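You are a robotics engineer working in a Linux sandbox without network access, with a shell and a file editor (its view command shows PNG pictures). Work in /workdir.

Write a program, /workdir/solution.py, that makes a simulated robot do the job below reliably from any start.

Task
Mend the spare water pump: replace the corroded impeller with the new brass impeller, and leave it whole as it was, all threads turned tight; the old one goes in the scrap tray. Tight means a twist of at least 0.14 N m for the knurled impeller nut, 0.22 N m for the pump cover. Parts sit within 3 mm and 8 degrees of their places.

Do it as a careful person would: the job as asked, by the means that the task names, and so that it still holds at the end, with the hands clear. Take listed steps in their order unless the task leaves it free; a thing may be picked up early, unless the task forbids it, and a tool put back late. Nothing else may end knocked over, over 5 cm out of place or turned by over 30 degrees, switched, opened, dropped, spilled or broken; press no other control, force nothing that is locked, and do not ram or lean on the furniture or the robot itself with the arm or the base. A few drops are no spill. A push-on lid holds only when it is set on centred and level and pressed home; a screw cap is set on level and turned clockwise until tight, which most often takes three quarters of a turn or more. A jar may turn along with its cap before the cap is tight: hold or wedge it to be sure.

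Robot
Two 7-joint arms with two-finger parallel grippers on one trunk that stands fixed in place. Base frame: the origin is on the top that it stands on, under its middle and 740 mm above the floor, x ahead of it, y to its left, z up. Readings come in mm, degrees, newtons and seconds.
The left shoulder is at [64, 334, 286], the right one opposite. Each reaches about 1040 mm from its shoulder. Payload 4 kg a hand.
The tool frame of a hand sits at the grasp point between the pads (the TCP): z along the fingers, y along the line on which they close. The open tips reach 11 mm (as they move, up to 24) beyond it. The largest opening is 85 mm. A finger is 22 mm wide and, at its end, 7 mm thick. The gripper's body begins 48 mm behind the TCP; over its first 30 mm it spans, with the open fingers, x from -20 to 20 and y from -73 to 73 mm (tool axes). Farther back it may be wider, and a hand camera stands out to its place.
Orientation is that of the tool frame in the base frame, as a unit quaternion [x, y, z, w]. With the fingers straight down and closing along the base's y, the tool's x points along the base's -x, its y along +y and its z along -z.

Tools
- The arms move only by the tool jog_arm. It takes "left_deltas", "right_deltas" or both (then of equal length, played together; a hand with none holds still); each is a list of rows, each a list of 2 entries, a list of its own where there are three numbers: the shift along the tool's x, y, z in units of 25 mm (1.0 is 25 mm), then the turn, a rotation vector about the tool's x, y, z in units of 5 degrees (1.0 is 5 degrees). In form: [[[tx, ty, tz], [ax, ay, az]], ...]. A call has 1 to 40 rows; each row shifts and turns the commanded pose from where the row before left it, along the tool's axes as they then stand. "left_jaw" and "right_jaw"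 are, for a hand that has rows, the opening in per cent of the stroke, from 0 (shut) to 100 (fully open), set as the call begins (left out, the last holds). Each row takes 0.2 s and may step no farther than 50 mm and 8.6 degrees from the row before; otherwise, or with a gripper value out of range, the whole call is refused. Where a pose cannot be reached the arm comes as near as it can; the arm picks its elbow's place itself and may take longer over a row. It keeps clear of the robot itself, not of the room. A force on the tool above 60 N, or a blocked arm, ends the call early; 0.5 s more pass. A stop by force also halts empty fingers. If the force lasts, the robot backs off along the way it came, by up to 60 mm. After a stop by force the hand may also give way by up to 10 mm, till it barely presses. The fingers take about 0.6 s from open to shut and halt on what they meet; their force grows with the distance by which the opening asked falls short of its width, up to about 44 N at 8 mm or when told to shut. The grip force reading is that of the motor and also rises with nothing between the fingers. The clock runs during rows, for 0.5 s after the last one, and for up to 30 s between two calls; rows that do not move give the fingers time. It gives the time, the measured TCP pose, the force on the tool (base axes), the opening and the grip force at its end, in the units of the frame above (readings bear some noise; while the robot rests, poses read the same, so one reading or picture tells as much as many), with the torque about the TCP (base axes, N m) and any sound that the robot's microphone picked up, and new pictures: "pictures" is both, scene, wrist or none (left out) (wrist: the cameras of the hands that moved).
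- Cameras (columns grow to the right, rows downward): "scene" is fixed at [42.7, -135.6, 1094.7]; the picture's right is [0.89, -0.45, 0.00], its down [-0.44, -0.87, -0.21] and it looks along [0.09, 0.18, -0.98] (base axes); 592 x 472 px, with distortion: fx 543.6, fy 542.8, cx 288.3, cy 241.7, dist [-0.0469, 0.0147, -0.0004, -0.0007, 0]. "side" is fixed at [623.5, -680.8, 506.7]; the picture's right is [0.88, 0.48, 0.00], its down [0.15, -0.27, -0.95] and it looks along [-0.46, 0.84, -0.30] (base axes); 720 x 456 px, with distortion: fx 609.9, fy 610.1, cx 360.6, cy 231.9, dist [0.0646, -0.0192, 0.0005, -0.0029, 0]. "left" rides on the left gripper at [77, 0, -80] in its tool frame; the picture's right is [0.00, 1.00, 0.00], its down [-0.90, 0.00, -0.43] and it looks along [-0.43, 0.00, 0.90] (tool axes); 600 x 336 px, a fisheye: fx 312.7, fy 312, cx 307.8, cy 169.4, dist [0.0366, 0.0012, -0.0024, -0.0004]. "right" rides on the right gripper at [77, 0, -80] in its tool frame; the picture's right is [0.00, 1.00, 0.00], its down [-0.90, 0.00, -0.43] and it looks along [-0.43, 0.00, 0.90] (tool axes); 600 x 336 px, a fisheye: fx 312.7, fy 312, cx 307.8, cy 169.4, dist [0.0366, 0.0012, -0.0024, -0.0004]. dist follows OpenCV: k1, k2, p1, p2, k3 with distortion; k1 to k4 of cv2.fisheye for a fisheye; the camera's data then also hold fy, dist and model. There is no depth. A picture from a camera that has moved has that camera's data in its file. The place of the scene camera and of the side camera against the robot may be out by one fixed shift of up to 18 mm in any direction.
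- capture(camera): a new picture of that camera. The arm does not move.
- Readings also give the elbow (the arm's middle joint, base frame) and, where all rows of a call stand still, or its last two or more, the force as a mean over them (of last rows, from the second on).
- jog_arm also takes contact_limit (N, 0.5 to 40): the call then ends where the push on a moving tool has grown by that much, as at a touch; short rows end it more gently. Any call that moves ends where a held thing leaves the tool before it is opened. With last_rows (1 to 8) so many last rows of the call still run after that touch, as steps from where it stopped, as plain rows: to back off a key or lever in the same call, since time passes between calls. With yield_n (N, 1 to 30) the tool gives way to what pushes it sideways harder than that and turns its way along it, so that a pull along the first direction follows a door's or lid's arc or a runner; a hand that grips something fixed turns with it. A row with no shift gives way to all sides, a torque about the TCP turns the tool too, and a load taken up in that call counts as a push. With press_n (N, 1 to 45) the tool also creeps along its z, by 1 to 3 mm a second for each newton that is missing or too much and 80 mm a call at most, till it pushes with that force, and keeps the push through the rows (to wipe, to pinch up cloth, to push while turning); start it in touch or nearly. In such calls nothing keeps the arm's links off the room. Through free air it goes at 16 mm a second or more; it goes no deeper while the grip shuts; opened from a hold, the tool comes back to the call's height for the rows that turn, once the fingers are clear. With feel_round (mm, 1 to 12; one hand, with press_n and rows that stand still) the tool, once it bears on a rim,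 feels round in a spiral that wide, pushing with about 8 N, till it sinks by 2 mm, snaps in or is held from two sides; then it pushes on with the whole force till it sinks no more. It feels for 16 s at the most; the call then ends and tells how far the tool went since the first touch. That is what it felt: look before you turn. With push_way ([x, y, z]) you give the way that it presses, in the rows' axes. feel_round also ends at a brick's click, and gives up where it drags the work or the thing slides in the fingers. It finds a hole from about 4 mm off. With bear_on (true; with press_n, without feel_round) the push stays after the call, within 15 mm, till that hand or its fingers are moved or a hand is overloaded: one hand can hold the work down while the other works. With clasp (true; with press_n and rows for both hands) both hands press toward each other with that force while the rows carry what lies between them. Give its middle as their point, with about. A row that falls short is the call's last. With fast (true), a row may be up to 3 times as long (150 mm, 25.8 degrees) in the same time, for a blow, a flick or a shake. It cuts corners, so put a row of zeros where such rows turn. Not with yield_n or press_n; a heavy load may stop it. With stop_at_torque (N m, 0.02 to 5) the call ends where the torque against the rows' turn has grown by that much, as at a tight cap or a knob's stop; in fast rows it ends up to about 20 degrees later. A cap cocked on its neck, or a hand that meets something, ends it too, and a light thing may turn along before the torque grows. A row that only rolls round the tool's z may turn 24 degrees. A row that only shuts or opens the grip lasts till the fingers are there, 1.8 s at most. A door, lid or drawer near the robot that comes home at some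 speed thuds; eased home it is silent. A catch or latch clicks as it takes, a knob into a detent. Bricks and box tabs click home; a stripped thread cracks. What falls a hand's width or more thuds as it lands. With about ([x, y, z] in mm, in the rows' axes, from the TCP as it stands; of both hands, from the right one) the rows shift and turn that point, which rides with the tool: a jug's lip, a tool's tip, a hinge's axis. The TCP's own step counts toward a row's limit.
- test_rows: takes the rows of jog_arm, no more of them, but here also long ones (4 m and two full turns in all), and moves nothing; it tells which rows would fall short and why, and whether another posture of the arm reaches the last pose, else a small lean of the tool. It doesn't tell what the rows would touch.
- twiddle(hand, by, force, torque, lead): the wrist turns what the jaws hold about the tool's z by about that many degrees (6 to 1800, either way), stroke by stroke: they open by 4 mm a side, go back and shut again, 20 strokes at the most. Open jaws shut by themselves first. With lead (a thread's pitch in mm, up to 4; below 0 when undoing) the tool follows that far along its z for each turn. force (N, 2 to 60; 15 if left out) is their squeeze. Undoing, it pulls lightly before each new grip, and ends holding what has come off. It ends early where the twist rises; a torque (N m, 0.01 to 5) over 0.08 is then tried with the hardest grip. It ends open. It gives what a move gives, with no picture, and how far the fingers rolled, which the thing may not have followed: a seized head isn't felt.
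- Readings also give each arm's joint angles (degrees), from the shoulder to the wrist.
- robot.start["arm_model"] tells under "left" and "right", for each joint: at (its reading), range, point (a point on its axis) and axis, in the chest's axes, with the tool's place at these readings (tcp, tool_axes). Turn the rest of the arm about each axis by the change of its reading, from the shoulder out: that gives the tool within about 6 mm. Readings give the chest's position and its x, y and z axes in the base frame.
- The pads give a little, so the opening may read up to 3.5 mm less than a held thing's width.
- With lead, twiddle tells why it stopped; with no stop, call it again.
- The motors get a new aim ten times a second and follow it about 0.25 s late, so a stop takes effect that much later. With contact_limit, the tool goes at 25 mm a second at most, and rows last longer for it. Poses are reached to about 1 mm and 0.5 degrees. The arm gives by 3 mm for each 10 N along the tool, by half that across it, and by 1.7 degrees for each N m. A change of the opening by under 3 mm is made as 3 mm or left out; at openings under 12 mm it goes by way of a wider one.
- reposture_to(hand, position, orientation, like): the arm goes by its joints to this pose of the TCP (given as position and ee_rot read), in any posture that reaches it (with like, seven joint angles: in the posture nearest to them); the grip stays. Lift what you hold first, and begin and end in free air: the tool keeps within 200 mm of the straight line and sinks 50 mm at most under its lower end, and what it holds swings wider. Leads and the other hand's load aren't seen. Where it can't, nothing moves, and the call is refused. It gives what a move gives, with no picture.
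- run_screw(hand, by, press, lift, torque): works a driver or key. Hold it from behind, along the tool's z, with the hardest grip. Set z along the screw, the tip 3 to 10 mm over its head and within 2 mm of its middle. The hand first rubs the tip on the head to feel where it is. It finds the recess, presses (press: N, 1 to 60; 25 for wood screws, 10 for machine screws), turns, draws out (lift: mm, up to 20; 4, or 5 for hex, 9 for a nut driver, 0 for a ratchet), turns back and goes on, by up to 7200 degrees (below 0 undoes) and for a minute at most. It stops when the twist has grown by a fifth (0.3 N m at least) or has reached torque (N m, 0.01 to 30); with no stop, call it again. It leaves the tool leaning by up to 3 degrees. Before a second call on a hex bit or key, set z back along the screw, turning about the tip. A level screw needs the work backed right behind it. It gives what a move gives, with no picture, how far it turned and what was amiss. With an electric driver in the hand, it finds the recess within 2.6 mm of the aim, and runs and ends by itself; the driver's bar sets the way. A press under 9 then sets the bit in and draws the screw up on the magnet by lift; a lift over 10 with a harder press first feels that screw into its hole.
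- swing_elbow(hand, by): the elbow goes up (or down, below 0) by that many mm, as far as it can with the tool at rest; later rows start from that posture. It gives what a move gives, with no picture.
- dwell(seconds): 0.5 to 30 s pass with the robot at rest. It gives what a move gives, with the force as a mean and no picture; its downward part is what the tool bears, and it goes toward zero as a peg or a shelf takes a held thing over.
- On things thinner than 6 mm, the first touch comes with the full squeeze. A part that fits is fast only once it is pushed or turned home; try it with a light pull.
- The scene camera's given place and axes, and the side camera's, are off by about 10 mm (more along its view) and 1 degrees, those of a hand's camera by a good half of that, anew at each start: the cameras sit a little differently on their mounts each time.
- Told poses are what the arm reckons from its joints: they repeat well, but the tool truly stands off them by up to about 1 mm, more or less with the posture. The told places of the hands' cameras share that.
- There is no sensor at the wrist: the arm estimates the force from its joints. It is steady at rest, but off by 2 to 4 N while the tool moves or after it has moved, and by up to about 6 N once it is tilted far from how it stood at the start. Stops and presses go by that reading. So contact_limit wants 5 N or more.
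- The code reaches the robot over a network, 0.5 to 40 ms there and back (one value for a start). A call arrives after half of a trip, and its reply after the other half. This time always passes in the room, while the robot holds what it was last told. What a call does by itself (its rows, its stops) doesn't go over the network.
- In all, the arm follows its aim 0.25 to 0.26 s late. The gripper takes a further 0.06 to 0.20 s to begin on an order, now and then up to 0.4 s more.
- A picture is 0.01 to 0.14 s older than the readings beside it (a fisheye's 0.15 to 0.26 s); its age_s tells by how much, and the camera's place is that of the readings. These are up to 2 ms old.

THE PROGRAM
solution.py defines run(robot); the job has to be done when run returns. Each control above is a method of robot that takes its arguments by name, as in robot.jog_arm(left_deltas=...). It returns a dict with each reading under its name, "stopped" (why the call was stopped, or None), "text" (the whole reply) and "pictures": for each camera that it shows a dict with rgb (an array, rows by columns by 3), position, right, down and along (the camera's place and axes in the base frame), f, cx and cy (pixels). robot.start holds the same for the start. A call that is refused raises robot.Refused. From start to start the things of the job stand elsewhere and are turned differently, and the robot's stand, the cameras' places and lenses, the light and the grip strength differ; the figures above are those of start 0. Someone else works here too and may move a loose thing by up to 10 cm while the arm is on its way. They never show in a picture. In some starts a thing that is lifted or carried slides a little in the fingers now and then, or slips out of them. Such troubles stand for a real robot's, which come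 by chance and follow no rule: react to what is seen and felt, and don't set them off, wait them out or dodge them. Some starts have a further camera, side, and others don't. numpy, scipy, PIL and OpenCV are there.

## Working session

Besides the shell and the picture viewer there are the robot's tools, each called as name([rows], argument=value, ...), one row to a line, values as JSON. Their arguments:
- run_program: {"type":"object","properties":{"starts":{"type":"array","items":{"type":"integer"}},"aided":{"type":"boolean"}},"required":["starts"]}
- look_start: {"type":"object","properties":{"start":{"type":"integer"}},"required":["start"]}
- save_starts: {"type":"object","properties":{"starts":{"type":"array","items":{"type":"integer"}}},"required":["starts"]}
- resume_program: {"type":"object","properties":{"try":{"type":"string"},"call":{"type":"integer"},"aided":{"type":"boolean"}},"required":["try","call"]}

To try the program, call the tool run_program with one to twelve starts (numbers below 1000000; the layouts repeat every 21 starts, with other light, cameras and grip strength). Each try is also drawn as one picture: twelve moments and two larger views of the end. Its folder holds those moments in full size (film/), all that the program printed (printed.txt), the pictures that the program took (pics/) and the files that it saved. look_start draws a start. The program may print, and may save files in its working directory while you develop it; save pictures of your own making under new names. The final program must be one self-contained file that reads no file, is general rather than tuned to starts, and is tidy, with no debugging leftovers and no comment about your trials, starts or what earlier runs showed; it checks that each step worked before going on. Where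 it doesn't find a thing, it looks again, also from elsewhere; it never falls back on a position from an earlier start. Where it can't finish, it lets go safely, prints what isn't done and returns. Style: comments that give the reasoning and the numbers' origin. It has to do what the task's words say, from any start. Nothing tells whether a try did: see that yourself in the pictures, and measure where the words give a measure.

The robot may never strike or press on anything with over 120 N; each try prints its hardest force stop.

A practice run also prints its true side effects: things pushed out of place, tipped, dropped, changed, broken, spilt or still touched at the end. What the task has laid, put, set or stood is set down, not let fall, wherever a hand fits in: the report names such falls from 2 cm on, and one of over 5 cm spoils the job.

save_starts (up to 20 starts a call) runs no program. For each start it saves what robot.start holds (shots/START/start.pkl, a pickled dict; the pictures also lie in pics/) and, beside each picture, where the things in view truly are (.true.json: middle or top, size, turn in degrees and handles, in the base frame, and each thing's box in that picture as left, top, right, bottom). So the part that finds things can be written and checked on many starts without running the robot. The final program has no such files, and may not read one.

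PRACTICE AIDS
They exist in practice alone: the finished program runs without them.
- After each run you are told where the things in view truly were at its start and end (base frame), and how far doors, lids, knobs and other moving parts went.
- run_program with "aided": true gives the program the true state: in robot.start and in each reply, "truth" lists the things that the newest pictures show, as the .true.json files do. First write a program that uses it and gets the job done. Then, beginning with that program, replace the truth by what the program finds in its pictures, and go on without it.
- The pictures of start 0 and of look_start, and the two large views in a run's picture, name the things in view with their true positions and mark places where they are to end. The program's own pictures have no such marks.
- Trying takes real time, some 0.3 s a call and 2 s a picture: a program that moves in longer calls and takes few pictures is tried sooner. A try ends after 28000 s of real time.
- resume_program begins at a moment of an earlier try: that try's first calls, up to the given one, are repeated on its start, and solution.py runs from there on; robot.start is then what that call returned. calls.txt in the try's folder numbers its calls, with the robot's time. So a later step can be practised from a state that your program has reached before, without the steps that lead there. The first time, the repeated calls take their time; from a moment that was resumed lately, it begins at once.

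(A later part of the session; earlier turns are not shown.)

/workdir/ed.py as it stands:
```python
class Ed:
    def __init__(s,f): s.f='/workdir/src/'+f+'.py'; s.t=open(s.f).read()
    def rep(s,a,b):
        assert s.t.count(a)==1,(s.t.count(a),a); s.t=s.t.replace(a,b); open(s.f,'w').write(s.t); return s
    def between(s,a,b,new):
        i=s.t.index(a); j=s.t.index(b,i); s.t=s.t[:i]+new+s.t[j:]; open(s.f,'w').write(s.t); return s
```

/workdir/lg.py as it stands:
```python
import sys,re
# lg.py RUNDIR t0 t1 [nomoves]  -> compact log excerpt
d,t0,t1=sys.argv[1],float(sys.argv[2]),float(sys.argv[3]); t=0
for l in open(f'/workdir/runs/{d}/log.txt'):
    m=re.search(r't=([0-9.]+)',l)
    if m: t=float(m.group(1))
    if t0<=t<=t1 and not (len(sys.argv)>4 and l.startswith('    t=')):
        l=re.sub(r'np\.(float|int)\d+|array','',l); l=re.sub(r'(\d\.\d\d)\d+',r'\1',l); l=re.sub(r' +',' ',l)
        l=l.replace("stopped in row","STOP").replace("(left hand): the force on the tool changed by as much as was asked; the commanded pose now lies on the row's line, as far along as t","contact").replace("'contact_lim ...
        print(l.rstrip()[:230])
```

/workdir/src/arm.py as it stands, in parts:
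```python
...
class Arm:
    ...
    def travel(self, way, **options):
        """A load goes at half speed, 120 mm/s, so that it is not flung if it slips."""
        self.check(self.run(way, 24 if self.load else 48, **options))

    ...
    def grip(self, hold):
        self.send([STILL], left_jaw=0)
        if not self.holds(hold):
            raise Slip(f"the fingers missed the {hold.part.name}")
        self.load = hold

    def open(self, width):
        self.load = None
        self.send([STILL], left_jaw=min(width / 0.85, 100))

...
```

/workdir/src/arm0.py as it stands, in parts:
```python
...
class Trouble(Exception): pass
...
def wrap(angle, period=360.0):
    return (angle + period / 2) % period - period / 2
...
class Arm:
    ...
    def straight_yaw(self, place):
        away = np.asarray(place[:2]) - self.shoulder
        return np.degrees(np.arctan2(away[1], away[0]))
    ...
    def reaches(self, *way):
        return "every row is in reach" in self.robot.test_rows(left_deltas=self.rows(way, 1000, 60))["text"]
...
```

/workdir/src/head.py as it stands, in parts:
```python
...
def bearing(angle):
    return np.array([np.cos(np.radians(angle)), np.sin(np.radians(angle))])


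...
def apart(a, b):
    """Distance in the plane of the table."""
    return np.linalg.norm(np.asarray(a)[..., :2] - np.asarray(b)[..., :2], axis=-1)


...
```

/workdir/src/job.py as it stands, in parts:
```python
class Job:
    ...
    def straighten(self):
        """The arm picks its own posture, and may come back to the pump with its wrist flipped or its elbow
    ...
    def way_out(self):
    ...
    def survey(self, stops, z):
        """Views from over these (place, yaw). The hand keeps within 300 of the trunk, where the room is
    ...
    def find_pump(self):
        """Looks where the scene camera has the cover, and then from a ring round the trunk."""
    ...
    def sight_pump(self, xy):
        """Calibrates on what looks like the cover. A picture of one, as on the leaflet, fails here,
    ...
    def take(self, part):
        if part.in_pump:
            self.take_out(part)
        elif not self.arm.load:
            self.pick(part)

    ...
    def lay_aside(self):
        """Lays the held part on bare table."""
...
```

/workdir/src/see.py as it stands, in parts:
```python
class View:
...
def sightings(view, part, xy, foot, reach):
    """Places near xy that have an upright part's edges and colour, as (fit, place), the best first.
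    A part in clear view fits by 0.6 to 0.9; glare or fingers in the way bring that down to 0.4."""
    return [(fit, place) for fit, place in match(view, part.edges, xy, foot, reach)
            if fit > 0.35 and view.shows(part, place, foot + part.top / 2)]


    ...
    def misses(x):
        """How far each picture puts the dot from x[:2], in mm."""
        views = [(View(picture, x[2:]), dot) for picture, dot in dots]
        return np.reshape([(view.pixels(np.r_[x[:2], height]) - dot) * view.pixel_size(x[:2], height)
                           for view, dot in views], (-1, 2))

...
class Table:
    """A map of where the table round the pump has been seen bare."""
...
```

```bash
cd /workdir && for r in runs/038_* runs/04[0-4]_*; do n=$(grep -c "REACH" $r/log.txt); [ "$n" != 0 ] && echo "== $r $n" && grep -A0 -B1 "REACH" $r/log.txt | grep "t=" | sed -E 's/F=.*g=[0-9.]+//' | cut -c1-170 | head -4; done 2>/dev/null | head -90
```

```text
== runs/038_start209 2
    t=364.7 n=10 {} p=[  78.2 -217.8  212.6] d=[ 57.3 -17.5   0.1] yaw=30 lean=0  J=[87, 36, -2, 72, 1, 71, -119] E=624.0 
    t=366.9 n=2 {} p=[  78.3 -217.9  212.5] d=[ 57.4 -17.6   0. ] yaw=30 lean=0   
== runs/040_start226 1
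    t=250.0 n=8 {} p=[ -15.9 -249.5  330.3] d=[33.7 46.4  0.3] yaw=-15 lean=0  J=[104, 40, 18, 44, -11, 97, -98] E=605.0 
== runs/040_start230 2
    t=462.3 n=13 {'contact_limit': 12} p=[ -12.8 -179.9  229.5] d=[ 1.3 -0.7 12.7] yaw=-30 lean=-38  J=[87, 41, -51, 88, 61, 84, -124] E=607.9 
    t=472.6 n=30 {'contact_limit': 12} p=[ -18.7 -199.9  230.7] d=[-21.1 -11.2   3.3] yaw=-210 lean=20  J=[98, 39, 3, 65, -4, 82, -19] E=613.9 
== runs/040_start235 2
    t=612.5 n=10 {'contact_limit': 12} p=[   1.8 -203.3  228.2] d=[5.4 1.8 5.6] yaw=11 lean=-38  J=[106, 42, -4, 64, 22, 86, -123] E=600.1 
    t=642.9 n=21 {} p=[  26.1 -198.9  191.8] d=[  6.5   0.8 -34.4] yaw=-15 lean=0  J=[91, 60, -34, 44, 38, 110, 17] E=501.0 
== runs/041_start238 2
    t=1256.5 n=15 {} p=[ 19.8  65.4 216.2] d=[-130.1  195.7   -0.7] yaw=-188 lean=0  J=[46, 40, -105, 125, 49, 82, 39] E=609.9 
    t=1258.7 n=5 {} p=[ 19.7  64.9 216.5] d=[-130.2  195.2   -0.4] yaw=-188 lean=0   
== runs/041_start239 2
    t=835.3 n=11 {} p=[ -70.8 -254.9  238.4] d=[-221.  -125.     0.4] yaw=15 lean=0  J=[84, 37, -4, 77, -36, 63, -86] E=621.0 
    t=837.6 n=6 {} p=[ -71. -255.  238.] d=[-221.2 -125.1    0. ] yaw=15 lean=0   
== runs/042_start247 2
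    t=54.0 n=8 {} p=[-52.  -70.9 330.3] d=[ 1.6 -1.3  0.3] yaw=-15 lean=0  J=[123, 15, 23, 86, -6, 80, -85] E=692.0 
    t=547.7 n=5 {} p=[  75.9 -277.6  330.6] d=[-7.2 10.7  0.6] yaw=75 lean=0   
== runs/042_start249 1
    t=1361.4 n=5 {} p=[  75.5 -276.6  329.4] d=[-7.5 11.7 -0.6] yaw=75 lean=0   
== runs/042_start251 2
    t=406.9 n=10 {} p=[  80.  -218.4  212.2] d=[ 59.7 -18.3  -0.3] yaw=30 lean=0  J=[87, 37, -2, 72, 1, 71, -119] E=624.1 
    t=409.1 n=2 {} p=[  80.  -218.5  212.4] d=[ 59.7 -18.4  -0.1] yaw=30 lean=0   
== runs/043_start250 
== runs/044_start256 4
    t=60.9 n=8 {} p=[ -16.1 -251.5  329.7] d=[32.3 44.6 -0.3] yaw=-15 lean=0  J=[94, 41, -10, 42, 7, 97, -106] E=602.0 
    t=361.7 n=10 {} p=[  78.  -217.9  212.5] d=[ 58.  -18.4   0. ] yaw=30 lean=0  J=[87, 36, -1, 72, 1, 71, -119] E=623.9 
    t=363.9 n=2 {} p=[  77.4 -217.   212.5] d=[ 57.4 -17.5   0. ] yaw=30 lean=0   
    t=387.3 n=11 {} p=[  76.6 -205.9  212.4] d=[-205.5   72.3  149.9] yaw=-15 lean=0  J=[84, 35, -6, 75, 4, 70, -76] E=629.9 
```

```bash
cd /workdir && for r in runs/038_* runs/04[0-4]_*; do s=${r##*start}; m=$((s % 21)); case $m in 2|3|4|6|9|16|18|20) echo "== $r layout $m $(grep AXIS $r/log.txt | head -1 | grep -o '(np.float64([-0-9.]*), np.float64([-0-9.]*))' | head -1 | sed 's/np.float64//g')"; grep "ROUTE" $r/log.txt | grep -v "None tests" | sed -E 's/np\.(float|int)64|array//g; s/ +/ /g' | awk '!s[$2 $3 $4]++' | head -5 | cut -c1-150;; esac; done | head -120
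```

```text
== runs/038_start205 layout 16 ((-15.0), (75.0))
 ROUTE [-139.2 -181.1] slant 0 (0, 54.7, 4, (([-139.2, -181.1, 121.5]), (30.0), 0)) tests {'ok': 1, 'body': 1}
 ROUTE [-139.2 -301.1] slant 0 (0, 41.9, 4, (([-139.2, -301.1, 96. ]), (0.0), 0)) tests {'ok': 1, 'body': 1}
 ROUTE [ 250.8 -281.1] slant 0 (0, 20.5, 4, (([ 250.8, -281.1, 62.5]), (-150.0), 0)) tests {'arm': 6, 'ok': 1}
 ROUTE [ 209.7 -177.6] slant 0 (0, 22.3, 4, (([ 209.7, -177.6, 90.5]), (23.36934471130371), 0)) tests {'ok': 1}
 ROUTE [ 175.1 -321.3] slant 0 (0, 22.3, 5, (([ 175.1, -321.3, 86.5]), (33.02680206298828), 0)) tests {'arm': 17, 'ok': 1, 'body': 2}
== runs/038_start207 layout 18 ((-15.0), (75.0))
 ROUTE [-140.2 -159.7] slant 0 (0, 54.7, 4, (([-140.2, -159.7, 121.5]), (-60.0), 0)) tests {'body': 2, 'ok': 1}
 ROUTE [-140.2 -279.7] slant 0 (0, 41.9, 4, (([-140.2, -279.7, 96. ]), (0.0), 0)) tests {'body': 1, 'ok': 1}
 ROUTE [189.8 -69.7] slant 0 (0, 20.5, 4, (([189.8, -69.7, 62.5]), (-15.0), 0)) tests {'ok': 1}
 ROUTE [ 208.6 -177.7] slant 0 (0, 22.3, 4, (([ 208.6, -177.7, 90.5]), (23.729442596435547), 0)) tests {'ok': 1}
 ROUTE [ 157.1 -325.7] slant -20 (-20, 22.3, 5, (([ 180.2, -323.3, 85.8]), (5.941244125366211), 20)) tests {'arm': 17, 'ok': 1}
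== runs/038_start209 layout 20 ((-15.0), (75.0))
 ROUTE [-137.4 -150.6] slant 0 (0, 54.7, 4, (([-137.4, -150.6, 121.5]), (30.0), 0)) tests {'ok': 1}
 ROUTE [-137.4 -280.6] slant 0 (0, 41.9, 4, (([-137.4, -280.6, 96. ]), (-45.0), 0)) tests {'ok': 1, 'body': 1}
 ROUTE [ 282.6 -280.6] slant 0 (0, 20.5, 4, (([ 282.6, -280.6, 62.5]), (30.0), 0)) tests {'ok': 1}
 ROUTE [ 210.1 -177.8] slant 0 (0, 22.3, 4, (([ 210.1, -177.8, 90.5]), (24.54603385925293), 0)) tests {'ok': 1}
 ROUTE [ 212.8 -305.1] slant 0 (0, 22.3, 5, (([ 212.8, -305.1, 86.5]), (23.281940460205078), 0)) tests {'ok': 1, 'arm': 10}
== runs/040_start226 layout 16 ((-15.0), (75.0))
 ROUTE [ 24.4 -183.1] slant -45 (-45, 70, 4, (([ 25.5, -195.4, 224.6]), (95.29411764705884), 0)) tests {'ok': 1}
 ROUTE [ -4. -189.4] slant 0 (0, 22, 4, (([ -4. , -189.4, 197.2]), (-25.591744348482308), 0)) tests {'ok': 1}
== runs/040_start228 layout 18 ((-15.0), (75.0))
 ROUTE [-110.1 -188.6] slant 0 (0, 20.5, 4, (([-110.1, -188.6, 62.5]), (-150.0), 0)) tests {'ok': 1}
 ROUTE [ 33. -199.] slant -45 (45, 52, 4, (([ 42. , -202.6, 229.5]), (-21.176470588235297), 0)) tests {'ok': 1}
 ROUTE [ 28.2 -188.7] slant -7 (7, 22.3, 4, (([ 87.4, -165.8, 233.9]), (21.17647058823529), 38)) tests {'ok': 1}
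 ROUTE [ 24.7 -195.8] slant -37 (37, 22.3, 4, (([ 76. , -181.5, 224.7]), (15.65217391304348), 38)) tests {'ok': 1}
 ROUTE [ 27.1 -191.1] slant 8 (-8, 22.3, 4, (([ 82.4, -191.1, 231.9]), (0.0), 38)) tests {'ok': 1}
== runs/040_start230 layout 20 ((-15.0), (75.0))
 ROUTE [ 29.7 -189.3] slant 0 (0, 54.7, 4, (([ 29.7, -189.3, 257.5]), (75.0), 0)) tests {'ok': 1}
 ROUTE [ 18.4 -197.7] slant 130 (-130, 70, 4, (([ 2.9, -188.7, 227.4]), (-30.0), -20)) tests {'ok': 1}
 ROUTE [ 17.9 -197.7] slant 112 (-112, 70, 4, (([ -14.1, -179.2, 216.8]), (-30.0), -38)) tests {'ok': 1}
 ROUTE [ 14.7 -188.1] slant 0 (0, 70, 4, (([ 14.7, -188.1, 241.1]), (64.18137397254011), 0)) tests {'ok': 1}
 ROUTE [-130.1 -179.5] slant 0 (0, 70, 4, (([-130.1, -179.5, 104.7]), (-160.81862602745989), 0)) tests {'ok': 1}
== runs/040_start233 layout 2 ((-15.0), (75.0))
 ROUTE [-141.2 -149.5] slant 0 (0, 54.7, 4, (([-141.2, -149.5, 121.5]), (-60.0), 0)) tests {'ok': 1, 'body': 2}
 ROUTE [-141.2 -279.5] slant 0 (0, 41.9, 4, (([-141.2, -279.5, 96. ]), (-45.0), 0)) tests {'ok': 1, 'body': 1}
 ROUTE [ 1.5 -198.1] slant 0 (0, 22, 4, (([ 1.5, -198.1, 201.8]), (-5.713234884113547), 0)) tests {'ok': 1}
 ROUTE [188.8 -69.5] slant 0 (0, 22, 4, (([188.8, -69.5, 63.8]), (84.28676511588645), 0)) tests {'ok': 1}
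 ROUTE [ 26.2 -172.3] slant 0 (0, 22.3, 4, (([ 26.2, -172.3, 242.5]), (67.67991065979004), 0)) tests {'ok': 1}
== runs/040_start234 layout 3 ((-15.0), (75.0))
 ROUTE [-141.4 -151. ] slant 0 (0, 54.7, 4, (([-141.4, -151. , 121.5]), (30.0), 0)) tests {'ok': 1}
 ROUTE [-141.4 -281. ] slant 0 (0, 41.9, 4, (([-141.4, -281. , 96. ]), (-45.0), 0)) tests {'ok': 1, 'body': 1}
 ROUTE [ 33. -218.] slant 0 (0, 22, 5, (([ 33. , -218. , 201.5]), (-232.28030851886479), 0)) tests {'ok': 1, 'arm': 3}
 ROUTE [ 28.1 -216.3] slant 0 (0, 22, 5, (([ 28.1, -216.3, 200.3]), (-241.19939976262359), 0)) tests {'ok': 1, 'arm': 3}
 ROUTE [168.6 -81. ] slant 0 (0, 22, 4, (([168.6, -81. , 63.8]), (-16.199399762623585), 0)) tests {'ok': 1}
== runs/040_start235 layout 4 ((-15.0), (75.0))
 ROUTE [-111. -199.1] slant 0 (0, 20.5, 4, (([-111. , -199.1, 62.5]), (-150.0), 0)) tests {'ok': 1}
 ROUTE [ 36.5 -199.7] slant 142 (142, 52, 4, (([ 51.5, -162.5, 228.2]), (68.1281623840332), 38)) tests {'ok': 1}
 ROUTE [ 29.5 -198.9] slant 97 (-97, 52, 4, (([ -3.6, -205.1, 222.6]), (10.588235294117652), -38)) tests {'ok': 1}
 ROUTE [ 31.8 -197.3] slant 0 (0, 52, 4, (([ 31.8, -197.3, 231.7]), (100.98065001017359), 0)) tests {'ok': 1}
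 ROUTE [ 30.7 -202.5] slant 0 (0, 52, 4, (([ 30.7, -202.5, 216.4]), (75.8498507490059), 0)) tests {'ok': 1}
== runs/041_start237 layout 6 ((-15.0), (75.0))
 ROUTE [-138.8 -158.9] slant 0 (0, 54.7, 4, (([-138.8, -158.9, 121.5]), (30.0), 0)) tests {'ok': 1}
 ROUTE [-138.8 -278.9] slant 0 (0, 41.9, 4, (([-138.8, -278.9, 96. ]), (-45.0), 0)) tests {'body': 1, 'ok': 1}
 ROUTE [191.2 -68.9] slant 0 (0, 20.5, 4, (([191.2, -68.9, 62.5]), (30.0), 0)) tests {'ok': 1}
 ROUTE [ 30.8 -197.9] slant -112 (112, 52, 4, (([ 66.3, -197.9, 202.4]), (0.0), 38)) tests {'ok': 1}
 ROUTE [ 16.8 -181.9] slant -90 (90, 8, 4, (([ 16.8, -190.9, 242. ]), (0.0), 0)) tests {'ok': 1}
== runs/041_start240 layout 9 ((-15.0), (75.0))
 ROUTE [-139.8 -149.2] slant 0 (0, 54.7, 4, (([-139.8, -149.2, 121.5]), (-60.0), 0)) tests {'ok': 1, 'body': 2}
 ROUTE [-139.8 -269.2] slant 0 (0, 41.9, 4, (([-139.8, -269.2, 96. ]), (-45.0), 0)) tests {'ok': 1, 'body': 1}
 ROUTE [190.2 -69.2] slant 0 (0, 20.5, 4, (([190.2, -69.2, 62.5]), (-15.0), 0)) tests {'ok': 1}
 ROUTE [ 40.1 -180. ] slant 0 (0, 22.3, 4, (([ 40.1, -180. , 233.5]), (68.15647506713867), 0)) tests {'ok': 1}
 ROUTE [ 209. -177.9] slant 0 (0, 22.3, 4, (([ 209. , -177.9, 90.5]), (68.15647506713867), 0)) tests {'ok': 1}
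== runs/042_start247 layout 16 ((-15.0), (75.0))
 ROUTE [-138.6 -159.5] slant 0 (0, 54.7, 4, (([-138.6, -159.5, 121.5]), (30.0), 0)) tests {'ok': 1}
 ROUTE [-128.6 -259.5] slant 0 (0, 20.5, 4, (([-128.6, -259.5, 62.5]), (-60.0), 0)) tests {'ok': 1, 'body': 1}
 ROUTE [ 208.9 -175.8] slant 0 (0, 22.3, 4, (([ 208.9, -175.8, 90.5]), (23.402935028076172), 0)) tests {'ok': 1}
 ROUTE [ 173.9 -318.6] slant -20 (-20, 22.3, 4, (([ 179.4, -296.1, 85.8]), (76.16822814941406), 20)) tests {'ok': 1, 'arm': 4}
 ROUTE [ 261.4 -319.5] slant -20 (-20, 22.3, 5, (([ 267.5, -297.1, 85.8]), (74.83687210083008), 20)) tests {'ok': 1}
== runs/042_start249 layout 18 ((-15.0), (75.0))
 ROUTE [-139.8 -150.8] slant 0 (0, 54.7, 4, (([-139.8, -150.8, 121.5]), (-60.0), 0)) tests {'ok': 1, 'body': 2}
 ROUTE [-159.8 -260.8] slant 0 (0, 41.9, 4, (([-159.8, -260.8, 96. ]), (45.0), 0)) tests {'ok': 1}
 ROUTE [ 209. -178.2] slant 0 (0, 22.3, 4, (([ 209. , -178.2, 90.5]), (23.195743560791016), 0)) tests {'ok': 1}
 ROUTE [ 157.1 -327. ] slant -20 (-20, 22.3, 5, (([ 180.1, -324.3, 85.8]), (6.602055549621582), 20)) tests {'arm': 17, 'ok': 1}
 ROUTE [ 260.2 -320.8] slant -20 (-20, 22.3, 6, (([ 274.6, -302.6, 85.8]), (51.64704513549805), 20)) tests {'ok': 1}
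== runs/042_start251 layout 20 ((-15.0), (75.0))
 ROUTE [-138.1 -150.8] slant 0 (0, 54.7, 4, (([-138.1, -150.8, 121.5]), (30.0), 0)) tests {'ok': 1}
 ROUTE [-168.1 -270.8] slant 0 (0, 41.9, 4, (([-168.1, -270.8, 96. ]), (45.0), 0)) tests {'ok': 1}
 ROUTE [ 281.9 -280.8] slant 0 (0, 20.5, 4, (([ 281.9, -280.8, 62.5]), (30.0), 0)) tests {'ok': 1, 'arm': 1}
 ROUTE [ 209.4 -179.4] slant 0 (0, 22.3, 4, (([ 209.4, -179.4, 90.5]), (22.407718658447266), 0)) tests {'ok': 1}
 ROUTE [ 210.3 -306.1] slant 0 (0, 22.3, 5, (([ 210.3, -306.1, 86.5]), (22.339454650878906), 0)) tests {'ok': 1, 'arm': 10}
== runs/044_start254 layout 2 ((-15.0), (75.0))
 ROUTE [-138.8 -150.9] slant 0 (0, 54.7, 4, (([-138.8, -150.9, 121.5]), (30.0), 0)) tests {'ok': 1}
 ROUTE [ -77.2 -180.4] slant 160 (160, 4, 4, (([-118.5, -216.4, 138.1]), (-195.0), 20)) tests {'body': 3, 'ok': 1}
 ROUTE [201.2 -30.9] slant 160 (160, 4, 4, (([145.1, 31.2, 122.1]), (-15.0), -34)) tests {'ok': 1}
 ROUTE [119.6 -47.4] slant -88 (88, 54.7, 4, (([163.2, -91. , 94.7]), (-45.000000000000014), 38)) tests {'ok': 1}
 ROUTE [-128.8 -200.9] slant 0 (0, 41.9, 4, (([-128.8, -200.9, 96. ]), (45.0), 0)) tests {'ok': 1}
== runs/044_start255 layout 3 ((-15.0), (75.0))
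 ROUTE [-140.6 -149.6] slant 0 (0, 54.7, 4, (([-140.6, -149.6, 121.5]), (30.0), 0)) tests {'ok': 1}
 ROUTE [-140.6 -279.6] slant 0 (0, 41.9, 4, (([-140.6, -279.6, 96. ]), (-45.0), 0)) tests {'ok': 1, 'body': 1}
 ROUTE [-135.8 -290.7] slant 0 (0, 41.9, 4, (([-135.8, -290.7, 96. ]), (0.0), 0)) tests {'ok': 1, 'body': 1}
 ROUTE [-140.6 -289.6] slant 0 (0, 41.9, 5, (([-140.6, -289.6, 96. ]), (-45.0), 0)) tests {'ok': 1, 'body': 1}
 ROUTE [-190.6 -229.6] slant 0 (0, 20.5, 4, (([-190.6, -229.6, 62.5]), (-285.0), 0)) tests {'ok': 1, 'body': 2}
== runs/044_start256 layout 4 ((-15.0), (75.0))
 ROUTE [-138.6 -158.1] slant 0 (0, 54.7, 4, (([-138.6, -158.1, 121.5]), (30.0), 0)) tests {'ok': 1}
 ROUTE [-138.6 -278.1] slant 0 (0, 41.9, 4, (([-138.6, -278.1, 96. ]), (-45.0), 0)) tests {'ok': 1, 'body': 1}
 ROUTE [ 281.4 -278.1] slant 0 (0, 20.5, 4, (([ 281.4, -278.1, 62.5]), (30.0), 0)) tests {'ok': 1}
 ROUTE [ 282.1 -278.2] slant 0 (0, 20.5, 4, (([ 282.1, -278.2, 62.5]), (-150.0), 0)) tests {'ok': 1, 'arm': 5}
 ROUTE [ 208.4 -178.1] slant 0 (0, 22.3, 4, (([ 208.4, -178.1, 90.5]), (22.293893814086914), 0)) tests {'ok': 1}
== runs/044_start258 layout 6 
== runs/044_start261 layout 9 ((-15.0), (75.0))
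 ROUTE [-141.1 -150.5] slant 0 (0, 54.7, 4, (([-141.1, -150.5, 121.5]), (-60.0), 0)) tests {'body': 2, 'ok': 1}
 ROUTE [-141.1 -280.5] slant 0 (0, 41.9, 4, (([-141.1, -280.5, 96. ]), (-45.0), 0)) tests {'body': 1, 'ok': 1}
 ROUTE [188.9 -70.5] slant 0 (0, 20.5, 4, (([188.9, -70.5, 62.5]), (-60.0), 0)) tests {'ok': 1}
 ROUTE [186.2 -67.9] slant 0 (0, 20.5, 4, (([186.2, -67.9, 62.5]), (75.0), 0)) tests {'ok': 1}
 ROUTE [ 207.6 -179.3] slant 0 (0, 22.3, 4, (([ 207.6, -179.3, 90.5]), (23.363422393798828), 0)) tests {'ok': 1}
```

```bash
cd /workdir && python3 lg.py 044_start256 335 420 | cut -c1-260 | head -70; grep -h "REACH" runs/044_start256/log.txt | sed -n 2,4p | cut -c1-400
```

```text
 t=335.6 n=1 {jaw: 0} p=[ 19.3 -199.3 182. ] d=[-0.7 0.2 -2.2] yaw=-15 F=[0.0, 2.5, -0.2] Tz=-0.22 w=20.4 g=42.3
 t=337.3 n=4 p=[ 19.6 -200.2 182.7] d=[-0.4 -0.7 -1.6] yaw=75 F=[1.1, 0.1, 1.8] Tz=-0.29 w=20.4 g=41.9
 t=338.2 n=1 {jaw: 40.58} p=[ 18.8 -199.5 181.9] d=[-1.2 -0. -2.3] yaw=75 F=[-1.4, 0.3, 0.0] Tz=-0.19 w=34.4 g=0.0
 t=339.8 n=4 p=[ 19.5 -200.7 182.9] d=[-0.5 -1.2 -1.3] yaw=-15 F=[-0.5, 0.0, -0.2] Tz=-0.22 w=34.4 g=0.1
 t=340.5 n=1 p=[ 19.1 -199.9 182.6] d=[-0.9 -0.4 -1.9] yaw=-15 F=[-0.8, 0.6, -0.1] Tz=-0.27 w=34.4 g=0.1
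 t=341.4 n=1 {jaw: 0} p=[ 19.2 -199.9 182.7] d=[-0.8 -0.4 -1.8] yaw=-15 F=[-0.9, 1.3, 0.6] Tz=-0.3 w=20.4 g=41.4
 t=343.0 n=4 p=[ 19.5 -200.3 183.1] d=[-0.5 -0.8 -1.4] yaw=75 F=[0.6, -1.1, 2.9] Tz=-0.19 w=20.4 g=42.2
 t=344.5 n=4 {cl: 7} p=[ 19.1 -199.5 190.5] d=[-0.9 -0. -2. ] yaw=75 F=[-0.3, 0.6, -1.1] Tz=-0.16 w=20.4 g=42.4
 AXIS None [ 20. -199.5] [-0.88, -2.89, -0.31, 0.23, -0.08, -0.02] ((-15.0), (75.0)) (([-141., -159., 29.]), 44.0, 0)
 t=345.4 n=2 {cl: 7} p=[ 19.1 -199.5 198.7] d=[-0.9 -0. -1.8] yaw=75 F=[-1.2, -0.7, -0.7] Tz=-0.18 w=20.4 g=41.7
>> lay_aside:impeller nut t=345
 ROUTE [-188.6 -78.1] slant 0 None tests {'body': 2}
 ROUTE [-188.6 -348.1] slant 0 None tests {'body': 2, 'arm': 1}
 ROUTE [ 281.4 -278.1] slant 0 (0, 20.5, 4, (([ 281.4, -278.1, 62.5]), (30.0), 0)) tests {'ok': 1}
 t=350.8 n=22 p=[ 280.4 -278.7 59.9] d=[-1. -0.6 -2.6] yaw=30 F=[-1.0, 0.7, 0.1] Tz=-0.2 w=20.4 g=41.4 J=[69, 59, -2, 56, 1, 65, -101] E=500.9
 t=352.3 n=5 {cl: 7} p=[ 280.6 -278.9 41.3] d=[-0.8 -0.8 -3.2] yaw=30 F=[-0.2, -1.2, 0.4] Tz=-0.08 w=20.4 g=41.9
 t=354.2 n=10 {cl: 7} p=[ 280.2 -278.8 24.8] d=[-1.2 -0.7 18.3] yaw=30 F=[-1.2, 1.6, 2.1] Tz=-0.12 w=20.4 g=41.6 J=[69, 62, -2, 57, 1, 61, -101] E=483.9 STOP 7 contacth
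 t=355.3 n=5 {cl: 7} p=[ 280.3 -279. 24.8] d=[-1.1 -0.9 18.3] yaw=30 F=[-0.2, 0.8, 1.4] Tz=-0.16 w=20.4 g=41.7 STOP 3 contacth
 t=356.2 n=1 {jaw: 40.58} p=[ 280.3 -279. 24.7] d=[-1.1 -0.9 -0.1] yaw=30 F=[-0.2, 0.6, 1.2] Tz=-0.17 w=34.4 g=0.1
 t=357.0 n=1 p=[ 279.9 -278.4 62.9] d=[-1.5 -0.3 0.4] yaw=30 F=[-0.7, 0.1, 0.4] Tz=-0.21 w=34.4 g=0.0
>>> spot:impeller nut t=357
 t=357.8 n=1 p=[ 279.9 -278.4 62.5] d=[-1.5 -0.3 0. ] yaw=30 F=[-0.7, 0.0, 0.3] Tz=-0.2 w=34.4 g=0.2
 LOOK 18
 FIT 0.92 (([ 281.9, -278.6]), ([0., 0., 1.]), 0)
 PART True [ 282.1 -278.2] g0 tilt 0 yaw -60 False true (([ 282., -279., 7.]), 53.0, 0) cpu 0.9
 t=361.7 n=10 p=[ 78. -217.9 212.5] d=[ 58. -18.4 0. ] yaw=30 F=[-1.6, 0.8, -0.7] Tz=-0.13 w=34.4 g=0.0 J=[87, 36, -1, 72, 1, 71, -119] E=623.9
 REACH left hand out of reach, approached as far as the arm can: row 9 (row 9: the arm would meet the other arm; short by 14.0 mm and 0.0 degrees)
 t=363.2 n=5 p=[ 78. -217.9 212.5] d=[ 58. -18.4 0. ] yaw=30 F=[-1.7, 0.9, -0.7] Tz=-0.13 w=34.4 g=0.1
 !! lay_aside Blocked('the arm did not get where it was sent (out of reach)')
 !! put_aside Blocked('the arm did not get where it was sent (out of reach)')
 t=363.9 n=2 p=[ 77.4 -217. 212.5] d=[ 57.4 -17.5 0. ] yaw=30 F=[-0.6, -0.3, -0.7] Tz=-0.09 w=34.4 g=0.0
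 REACH left hand out of reach, approached as far as the arm can: row 1 (row 1: the arm would meet the other arm; short by 29.0 mm and 0.0 degrees)
 t=365.5 n=5 p=[ 77.4 -217.1 212.6] d=[ 57.4 -17.6 0.1] yaw=30 F=[-0.6, -0.4, -0.9] Tz=-0.1 w=34.4 g=0.0
 t=370.2 n=7 p=[ 19.6 -199. 213. ] d=[-0.4 0.5 0.5] yaw=30 F=[-0.8, -0.6, 0.3] Tz=-0.26 w=34.4 g=0.0 J=[62, 57, -78, 75, 55, 89, -162] E=522.0
> put_aside:impeller nut t=370
>> pick:impeller nut t=370
 ROUTE [ 282.1 -278.2] slant 0 (0, 20.5, 4, (([ 282.1, -278.2, 62.5]), (-150.0), 0)) tests {'ok': 1, 'arm': 5}
 t=371.0 n=1 {jaw: 40.58} p=[ 20.1 -199.5 212.9] d=[0.1 0. 0.4] yaw=30 F=[-0.3, -0.6, 0.2] Tz=-0.27 w=34.4 g=0.0
 t=377.5 n=23 p=[ 281.6 -285.9 91.3] d=[-0.5 -7.7 28.8] yaw=-150 F=[-1.5, -0.2, -0.9] Tz=-0.02 w=34.4 g=0.1 J=[49, 78, -84, 53, 78, 92, 50] E=380.1 STOP 23 (left hand): the arm was blocked (upper arm on something outside); the com
 !! pick Blocked('the arm did not get where it was sent (STOP 23 (left hand): the arm was blocked (upper arm on something outside); the commanded pose is now the measured one)')
 !! put_aside Blocked('the arm did not get where it was sent (STOP 23 (left hand): the arm was blocked (upper arm on something outside); the commanded pose is now the measured one)')
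 t=382.0 n=20 p=[ 19.5 -200. 212.9] d=[-0.5 -0.5 0.4] yaw=-15 F=[-0.5, -0.7, 1.2] Tz=-0.1 w=34.4 g=0.0 J=[63, 51, -67, 75, 46, 83, -112] E=557.0
> put_aside:impeller nut t=385
>> pick:impeller nut t=385
 ROUTE [ 282.1 -278.2] slant 0 (0, 20.5, 5, (([ 282.1, -278.2, 62.5]), (-15.0), 0)) tests {'ok': 1, 'arm': 7}
 t=385.6 n=1 {jaw: 40.58} p=[ 19.9 -199.7 212.6] d=[-0.1 -0.2 0.1] yaw=-15 F=[-0.4, 0.6, 0.4] Tz=-0.12 w=34.4 g=0.1
 t=387.3 n=11 p=[ 76.6 -205.9 212.4] d=[-205.5 72.3 149.9] yaw=-15 F=[-1.9, 0.1, 0.7] Tz=-0.17 w=34.4 g=0.0 J=[84, 35, -6, 75, 4, 70, -76] E=629.9
 REACH left hand out of reach, approached as far as the arm can: row 2 (row 2: the arm would meet the other arm; short by 21.0 mm and 0.0 degrees)
 t=388.8 n=5 p=[ 76.7 -206. 212.5] d=[-205.4 72.2 150. ] yaw=-15 F=[-1.9, 0.1, 0.7] Tz=-0.16 w=34.4 g=0.0
 !! pick Blocked('the arm did not get where it was sent (out of reach)')
 !! put_aside Blocked('the arm did not get where it was sent (out of reach)')
 t=389.7 n=2 p=[ 20.2 -199.5 212.8] d=[0.2 0. 0.3] yaw=-15 F=[-1.0, -0.4, -0.7] Tz=-0.1 w=34.4 g=0.0
> put_aside:impeller nut t=390
>> pick:impeller nut t=390
 ROUTE [ 282.1 -278.2] slant 0 (0, 20.5, 5, (([ 282.1, -278.2, 62.5]), (75.0), 0)) tests {'ok': 1, 'arm': 6}
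 t=390.6 n=1 {jaw: 40.58} p=[ 20.6 -199.7 212.9] d=[ 0.6 -0.2 0.4] yaw=-15 F=[-1.6, -0.1, -0.4] Tz=-0.12 w=34.4 g=0.0
 t=394.7 n=15 p=[ 283.4 -279.1 62.7] d=[ 1.3 -0.9 0.2] yaw=75 F=[-1.3, 0.3, 1.1] Tz=-0.19 w=34.4 g=0.1 J=[82, 62, 33, 56, -30, 70, -129] E=483.0
>>> spot:impeller nut t=395
 t=395.4 n=1 p=[ 283.1 -278.8 63. ] d=[ 1. -0.6 0.5] yaw=75 F=[-1.4, -0.3, 0.7] Tz=-0.17 w=34.4 g=0.1
 LOOK 19
 FIT 0.94 (([ 281. , -277.7]), ([0., 0., 1.]), 0)
 PART True [ 281. -277.6] g0 tilt 0 yaw -60 False true (([ 282., -279., 7.]), 53.0, 0) cpu 1.0
 t=397.3 n=1 p=[ 281.4 -278. 62.9] d=[ 0.4 -0.4 0.4] yaw=75 F=[-0.5, 0.4, -0.2] Tz=-0.13 w=34.4 g=0.2
 t=399.6 n=9 {cl: 7} p=[ 281.4 -278.1 27.1] d=[ 0.4 -0.5 0.6] yaw=75 F=[-0.9, -1.5, 0.9] Tz=-0.24 w=34.4 g=0.0 J=[83, 64, 32, 58, -31, 66, -128] E=468.1
 t=400.7 n=1 {jaw: 0} p=[ 281.4 -278.1 27.2] d=[ 0.4 -0.5 0.7] yaw=75 F=[-1.1, -1.4, 1.2] Tz=-0.23 w=20.4 g=41.4
>> lay_aside:impeller nut t=401
 ROUTE [ 281.4 -278.1] slant 0 (0, 20.5, 6, (([ 281.4, -278.1, 62.5]), (75.0), 0)) tests {'ok': 1}
 t=402.3 n=5 p=[ 282.2 -278.4 125.9] d=[ 0.1 -0.2 0.9] yaw=75 F=[-1.7, 0.5, -1.0] Tz=-0.14 w=20.4 g=42.0
 t=403.7 n=4 p=[ 281.5 -278.5 62.6] d=[ 0.1 -0.4 0.1] yaw=75 F=[-2.3, -0.2, 1.8] Tz=-0.07 w=20.4 g=41.9
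 t=405.2 n=5 {cl: 7} p=[ 281. -278. 44.7] d=[-0.4 0.1 0.2] yaw=75 F=[-1.1, -1.1, 0.4] Tz=-0.06 w=20.4 g=41.6
    REACH left hand out of reach, approached as far as the arm can: row 9 (row 9: the arm would meet the other arm; short by 14.0 mm and 0.0 degrees)
    REACH left hand out of reach, approached as far as the arm can: row 1 (row 1: the arm would meet the other arm; short by 29.0 mm and 0.0 degrees)
    REACH left hand out of reach, approached as far as the arm can: row 2 (row 2: the arm would meet the other arm; short by 21.0 mm and 0.0 degrees)
```

```bash
cd /workdir && python3 lg.py 038_start209 350 380 | cut -c1-200 | head -30; python3 - <<'E'
import pickle
f=open('/workdir/runs/038_start209/calls.pkl','rb') if __import__('os').path.exists('/workdir/runs/038_start209/calls.pkl') else None
print(f)
E
ls runs/044_start256 | grep -v look | head -20; ls -la runs/04*/calls.pkl | awk '{print $5,$9}' | head -30
```

```text
 t=353.9 n=22 p=[ 283. -281. 61.5] d=[ 0.4 -0.4 -1. ] yaw=30 F=[1.0, -0.5, 0.2] Tz=0.33 w=20.4 g=41.5 J=[69, 60, -2, 54, 2, 66, -101] E=498.8
 t=355.4 n=5 {cl: 7} p=[ 282. -280.7 43. ] d=[-0.6 -0.1 -1.5] yaw=30 F=[1.4, 0.2, 1.1] Tz=0.15 w=20.4 g=41.5
 t=357.5 n=10 {cl: 7} p=[ 282.2 -281.2 25. ] d=[-0.4 -0.6 18.5] yaw=30 F=[1.2, -0.2, 0.6] Tz=0.18 w=20.4 g=41.9 J=[69, 62, -2, 56, 2, 62, -101] E=481.0 STOP 8 contacth
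 t=358.6 n=5 {cl: 7} p=[ 282.4 -281.6 24.9] d=[-0.2 -1. 18.4] yaw=30 F=[1.5, -0.2, 0.6] Tz=0.15 w=20.4 g=42.0 STOP 3 contacth
 t=359.7 n=1 {jaw: 40.58} p=[ 282.4 -281.6 24.9] d=[-0.2 -1. 0. ] yaw=30 F=[1.6, -0.2, 0.0] Tz=0.16 w=34.5 g=0.0
 t=360.6 n=1 p=[ 282.8 -281.5 63.3] d=[ 0.2 -0.9 0.8] yaw=30 F=[1.0, -0.5, 0.5] Tz=0.21 w=34.5 g=0.2
>>> spot:impeller nut t=361
 t=361.3 n=1 p=[ 282.6 -281.4 62.7] d=[-0. -0.8 0.2] yaw=30 F=[1.0, -0.3, 0.0] Tz=0.2 w=34.5 g=0.0
 LOOK 19
 FIT 0.94 (([ 282.9, -280.6]), ([0., 0., 1.]), 0)
 PART True [ 282.9 -281. ] g0 tilt 0 yaw -60 False true (([ 281., -282., 7.]), 53.0, 0) cpu 0.8
 t=364.7 n=10 p=[ 78.2 -217.8 212.6] d=[ 57.3 -17.5 0.1] yaw=30 F=[0.8, -0.4, 0.5] Tz=0.29 w=34.5 g=0.1 J=[87, 36, -2, 72, 1, 71, -119] E=624.0
 REACH left hand out of reach, approached as far as the arm can: row 9 (row 9: the arm would meet the other arm; short by 14.0 mm and 0.0 degrees)
 t=366.2 n=5 p=[ 78.4 -217.8 212.5] d=[ 57.5 -17.5 0. ] yaw=30 F=[0.7, -0.4, 0.5] Tz=0.3 w=34.5 g=0.0
 !! lay_aside Blocked('the arm did not get where it was sent (out of reach)')
 !! put_aside Blocked('the arm did not get where it was sent (out of reach)')
 t=366.9 n=2 p=[ 78.3 -217.9 212.5] d=[ 57.4 -17.6 0. ] yaw=30 F=[0.9, -0.4, 0.4] Tz=0.31 w=34.5 g=0.0
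 REACH left hand out of reach, approached as far as the arm can: row 1 (row 1: the arm would meet the other arm; short by 30.0 mm and 0.0 degrees)
 t=368.4 n=5 p=[ 78.3 -217.9 212.5] d=[ 57.4 -17.6 0. ] yaw=30 F=[0.7, -0.4, 0.6] Tz=0.29 w=34.5 g=0.0
 t=371.5 n=7 p=[ 20.2 -199.8 211.8] d=[-0.7 0.5 -0.7] yaw=30 F=[1.8, -0.4, 0.9] Tz=0.13 w=34.5 g=0.0 J=[109, 35, 25, 77, -15, 70, -112] E=627.0
> put_aside:impeller nut t=372
 = put_aside True
> find_shaft t=372
 t=372.9 n=2 p=[ -31.7 -229.9 204.2] d=[-0.6 0.4 -0.8] yaw=30 F=[0.5, -0.5, -0.2] Tz=0.18 w=34.5 g=0.1
 t=373.6 n=1 p=[ -31.6 -229.7 204.5] d=[-0.5 0.6 -0.5] yaw=30 F=[0.4, -0.6, -0.1] Tz=0.17 w=34.5 g=0.1
 LOOK 20
 t=374.6 n=2 p=[ 20.6 -199.8 212.3] d=[-0.3 0.5 -0.2] yaw=30 F=[0.7, -0.8, 1.5] Tz=0.2 w=34.5 g=0.1
 t=375.9 n=4 p=[ -39.5 -200.1 204.5] d=[-0.4 0.2 -0.5] yaw=0 F=[2.0, 0.9, 0.8] Tz=0.14 w=34.5 g=0.1
 t=376.6 n=1 p=[ -39.1 -200.2 204.3] d=[-0. 0.1 -0.7] yaw=0 F=[2.0, 1.0, 1.0] Tz=0.15 w=34.5 g=0.1
 LOOK 21
None
calls.pkl
calls.txt
film.png
log.txt
printed.txt
solution.py
38708054 runs/042_start245/calls.pkl
30118496 runs/042_start246/calls.pkl
32961010 runs/042_start250/calls.pkl
27555148 runs/042_start251/calls.pkl
26977903 runs/044_start252/calls.pkl
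33776284 runs/044_start253/calls.pkl
31364158 runs/044_start254/calls.pkl
31182546 runs/044_start255/calls.pkl
28650731 runs/044_start256/calls.pkl
9186899 runs/044_start258/calls.pkl
28889455 runs/044_start259/calls.pkl
36248300 runs/044_start260/calls.pkl
36260008 runs/044_start261/calls.pkl
```

```bash
cd /workdir && python3 - <<'E'
from ed import Ed
h=Ed('head')
h.rep("    fell: bool = False        # it was not set down where it lies\n","    laid: bool = False        # it has been set down, and not taken up since\n")
j=Ed('job')
j.rep("""        self.axis = self.tray = None  # where""","""        self.right_base = np.array(robot.start["arm_model"]["right"]["point"][0][:2])
        self.axis = self.tray = None  # where""")
j.rep("""Table(axis, [(0, 0), self.robot.start["arm_model"]["right"]["point"][0]])""","""Table(axis, [(0, 0), self.right_base])""")
j.rep("""            self.arm.travel(self.way_out())
            self.way = []
""","""            self.arm.travel(self.way_out())
            self.way = []
            self.straighten()
""")
j.rep("""            self.way = []
            if self.home and not until:
                self.straighten()
""","""            self.way = []
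            if not until:
                self.straighten()
""")
j.rep("""        arm, pose, joints = self.arm, self.arm.pose, self.home["left_joint angles"]
""","""        if not self.home:  # the pump has not been found yet
            return
        arm, pose, joints = self.arm, self.arm.pose, self.home["left_joint angles"]
""")
j.rep("""    def route(self, choices""","""    def bend(self, goal):
        \"\"\"The hand gets by the right arm's base at 130 in some postures only. If the straight way from the
        pump to that goal passes so near, this gives a place farther out to go by.\"\"\"
        way, base = goal[:2] - self.axis, self.right_base - self.axis
        share = base @ way / (way @ way + 1e-9)
        off = share * way - base
        gap = np.linalg.norm(off)
        return [np.r_[self.right_base + 155 * off / gap, goal[2]]] if 0 < share < 1 and gap < 135 else []

    def route(self, choices""")
j.rep("""                way = [(hub, start, 0), *[(place, *low[1:]) for place in places], low]
""","""                way = [(place, start, 0) for place in (hub, *self.bend(places[0]))]
                way += [*[(place, *low[1:]) for place in places], low]
""")
j.between("    def find_pump(self):","    def sight_pump","""    def find_pump(self):
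        \"\"\"Looks where the scene camera has the cover, and then from a ring round the trunk. Each place is
        looked at from three sides, for glare can wash the cover out from one, and the camera's errors cancel.\"\"\"
        cover, found = self.cover, []
        places = [xy for _, xy in sightings(self.scene, cover, (0, 0), cover.seat, 330)[:2]]
        places += [220 * bearing(angle) for angle in (-20, -60, 20, -100, -140)]
        stops = [(xy, self.arm.straight_yaw(xy) + turn) for xy in places for turn in (0, 120, -120)]
        for view in self.survey(stops, 400):
            for sighting in sightings(view, cover, self.arm.aim[:2], cover.seat, 200)[:2]:
                found.append(sighting)
                fits, alike = zip(*[(fit, xy) for fit, xy in found if apart(xy, sighting[1]) < 30])
                # Other things fit by up to 0.45, so two views of one of those are not enough.
                if len(fits) > 1 and sum(fits) > 0.9 and self.sight_pump(np.mean(alike, axis=0)):
                    return
        raise Trouble("the pump is nowhere to be seen")

    def yaw_range(self, xy):
        \"\"\"The yaws at which the hand can work on a pump at xy. A stretch of them should allow a quarter
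        turn with some to spare; of such, that is taken which has the camera facing most nearly ahead.\"\"\"
        def works(yaw):
            return self.arm.reaches(*[(np.r_[xy, z], yaw, 0) for z in (self.arm.aim[2], 155)])  # below any grip

        straight = 15 * round(self.arm.straight_yaw(xy) / 15)
        stretches = [list(yaws) for good, yaws in groupby(range(straight - 195, straight + 196, 15), works) if good]
        # At most 240 of each is used: farther round, the elbow has to swing out to help the wrist.
        stretches = [sorted(one, key=lambda yaw: abs(yaw - straight))[:17] for one in stretches if np.ptp(one) >= 45]
        return min(((min(one), max(one)) for one in stretches),
                   key=lambda ends: (-min(np.ptp(ends), 105), abs(np.mean(ends))), default=None)

""")
j.rep("""        arm.grip(hold)
        part.yaw += wrap(arm.yaw - part.yaw, 45)""","""        arm.grip(hold)
        part.laid = False
        part.yaw += wrap(arm.yaw - part.yaw, 45)""")
j.rep("part.place, part.ground, part.yaw, part.fell = xy, ground, arm.yaw - self.twist, False","part.place, part.ground, part.yaw, part.laid = xy, ground, arm.yaw - self.twist, True")
j.rep("""        self.take(part)
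        self.lay_aside()
        return not (part.ground or part.propped)
""","""        if part.laid and not (part.ground or part.propped):
            return True
        self.take(part)
        self.lay_aside()
        return False
""")
j.rep("if not (part.in_pump or part.fell or self.arm.load) and apart(part.place, self.tray) < 35:","if part.laid and apart(part.place, self.tray) < 35:")
j.rep("""                if arm.load:
                    part.fell = True
                else:
                    self.misses.append(arm.pose)
""","""                if not arm.load:
                    self.misses.append(arm.pose)
""")
s=Ed('see')
s.rep("""    height, guess = cover.seat + cover.top, np.r_[xy, np.zeros(6)]
""","""    height, guess = cover.seat + cover.top, np.r_[xy, np.zeros(6)]
    play = np.array([60, 60, 25, 25, 25, 3, 3, 3])  # five times the errors that are to be expected
    bounds = guess - play, guess + play
""")
s.rep("least_squares(misfit, guess, loss=loss, f_scale=3)","least_squares(misfit, guess, bounds=bounds, loss=loss, f_scale=3)")
E
grep -n "fell" src/*.py x_fault.py; grep -h AXIS runs/038_*/log.txt runs/04*/log.txt | grep -o "\[[-0-9., ]*\] (" | sort -u | python3 -c "
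import sys,numpy as np
a=np.array([eval(l[:-2]) for l in sys.stdin if l.count(',')==5]); print(len(a),np.abs(a).max(0), a.std(0))"
```

```text
src/job.py:674:        """Done once the part has been set down on the table. One that fell there is taken up again, for
51 [ 8.02  9.51 10.91  0.88  0.62  0.3 ] [2.89010368 3.54723025 5.31170962 0.34910904 0.2362038  0.10805541]
```

```bash
cd /workdir && cat runs/044_start257/printed.txt | cut -c1-400; python3 lg.py 044_start257 380 2000 x | grep -v LOOK | cut -c1-220 | tail -60
```

```text
Looking again: the corroded impeller slipped from the fingers.
Looking again: the corroded impeller slipped from the fingers.
Looking again: (dropped brass impeller).
Stopped: the hand cannot get at the brass impeller. Not done: fit the brass impeller; screw the nut tight; put the diffuser ring back; screw the cover tight; see that the corroded impeller is still in the tray; lift the hand clear.
t=779 | {'reach': 141, 'look': 62} | t=353 thud | t=660 thud | t=660 DROP brass im r65 z222
 FIT 0.56 (([132.4, 65.5]), ([-0.4, 0.7, -0.6]), 4)
 PART True [132.4 65.5] g4 tilt 128 yaw 117 False true (([134., 67., 20.]), 78.0, 129) cpu 0.4
 = scrap False
> scrap:corroded impeller t=634
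>> find_tray t=634
 TRAY [137.2 54.1] [130.0, 60.0, 11.0]
 = scrap True
> refit:brass impeller t=645
>> pick:brass impeller t=645
 ROUTE [287.3 -67.4] slant 0 (0, 22.3, 4, (([287.3, -67.4, 86.5]), (-26.62), 0)) tests {'ok': 1}
>>> spot:brass impeller t=650
 FIT 0.80 (([286.1, -68.6]), ([0., 0., 1.]), 0)
 PART True [286.4 -68.1] g0 tilt 0 yaw 17 False true (([287., -67., 12.]), 85.0, 0) cpu 0.3
>> seat:brass impeller t=656
 !! seat Slip('(dropped brass impeller)')
 !! refit Slip('(dropped brass impeller)')
> recover:brass impeller t=662
>> find_part:brass impeller t=679
 PART None [ 248.5 -122.4] g0 tilt 128 yaw 152 False true (([ 248., -121., 16.]), -172.0, 129) cpu 17.3
 PART None [ 248.5 -122.4] g0 tilt 128 yaw 152 False true (([ 248., -121., 16.]), -172.0, 129) cpu 32.4
> refit:brass impeller t=744
>> pick:brass impeller t=744
 ROUTE [ 248.5 -122.4] slant 90 None tests
 ROUTE [ 248.5 -122.4] slant 108 None tests
 ROUTE [ 248.5 -122.4] slant 128 None tests
 ROUTE [ 248.5 -122.4] slant 148 (-148, 52, 4, (([ 274.3, -136.3, 83.5]), (-28.42), 20)) tests {'ok': 1}
>>> spot:brass impeller t=748
 FIT 0.82 (([ 247.3, -123.5]), ([-0.8, 0.1, -0.6]), 0)
 FIT 0.81 (([ 247.3, -124.7]), ([-0.8, 0. , -0.6]), 0)
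 PART True [ 247.3 -124.7] g0 tilt 128 yaw 180 False true (([ 248., -121., 16.]), -172.0, 129) cpu 0.4
 ROUTE [ 247.3 -124.7] slant 90 None tests
 ROUTE [ 247.3 -124.7] slant 108 None tests
 ROUTE [ 247.3 -124.7] slant 128 None tests
 ROUTE [ 247.3 -124.7] slant 148 (-148, 52, 4, (([ 276.6, -125. , 83.5]), (-0.47), 20)) tests {'ok': 1}
>>> spot:brass impeller t=755
 FIT 0.70 (([ 248.5, -122.4]), ([-0.7, 0.4, -0.6]), 0)
 FIT 0.79 (([ 249.7, -121.2]), ([-0.6, 0.5, -0.6]), 0)
 PART True [ 249.7 -121.2] g0 tilt 128 yaw 143 False true (([ 248., -121., 16.]), -172.0, 129) cpu 0.4
 ROUTE [ 249.7 -121.2] slant 90 None tests
 ROUTE [ 249.7 -121.2] slant 108 None tests
 ROUTE [ 249.7 -121.2] slant 128 None tests
 ROUTE [ 249.7 -121.2] slant 148 (-148, 52, 4, (([ 273. , -139. , 83.5]), (-37.42), 20)) tests {'ok': 1}
>>> spot:brass impeller t=761
 FIT 0.79 (([ 248.5, -123.5]), ([-0.8, 0.1, -0.6]), 0)
 FIT 0.77 (([ 248.5, -124.7]), ([-0.8, 0. , -0.6]), 0)
 PART True [ 248.5 -124.7] g0 tilt 128 yaw 177 False true (([ 248., -121., 16.]), -172.0, 129) cpu 0.4
 ROUTE [ 248.5 -124.7] slant 90 None tests
 ROUTE [ 248.5 -124.7] slant 108 None tests
 ROUTE [ 248.5 -124.7] slant 128 None tests
 ROUTE [ 248.5 -124.7] slant 148 (-148, 52, 4, (([ 277.8, -126.5, 83.5]), (-3.47), 20)) tests {'ok': 1}
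>>> spot:brass impeller t=769
 FIT 0.74 (([ 249.7, -128.3]), ([-0.7, -0.4, -0.6]), 0)
 FIT 0.75 (([ 249.7, -128.3]), ([-0.7, -0.4, -0.6]), 0)
 PART True [ 249.7 -128.3] g0 tilt 128 yaw -146 False true (([ 248., -121., 16.]), -172.0, 129) cpu 0.4
>>> fish:brass impeller t=773
 ROUTE [ 249.7 -128.3] slant 0 None tests
 !! fish Trouble('the hand cannot get at the brass impeller')
 !! pick Trouble('the hand cannot get at the brass impeller')
 !! refit Trouble('the hand cannot get at the brass impeller')
> let_go t=773
```

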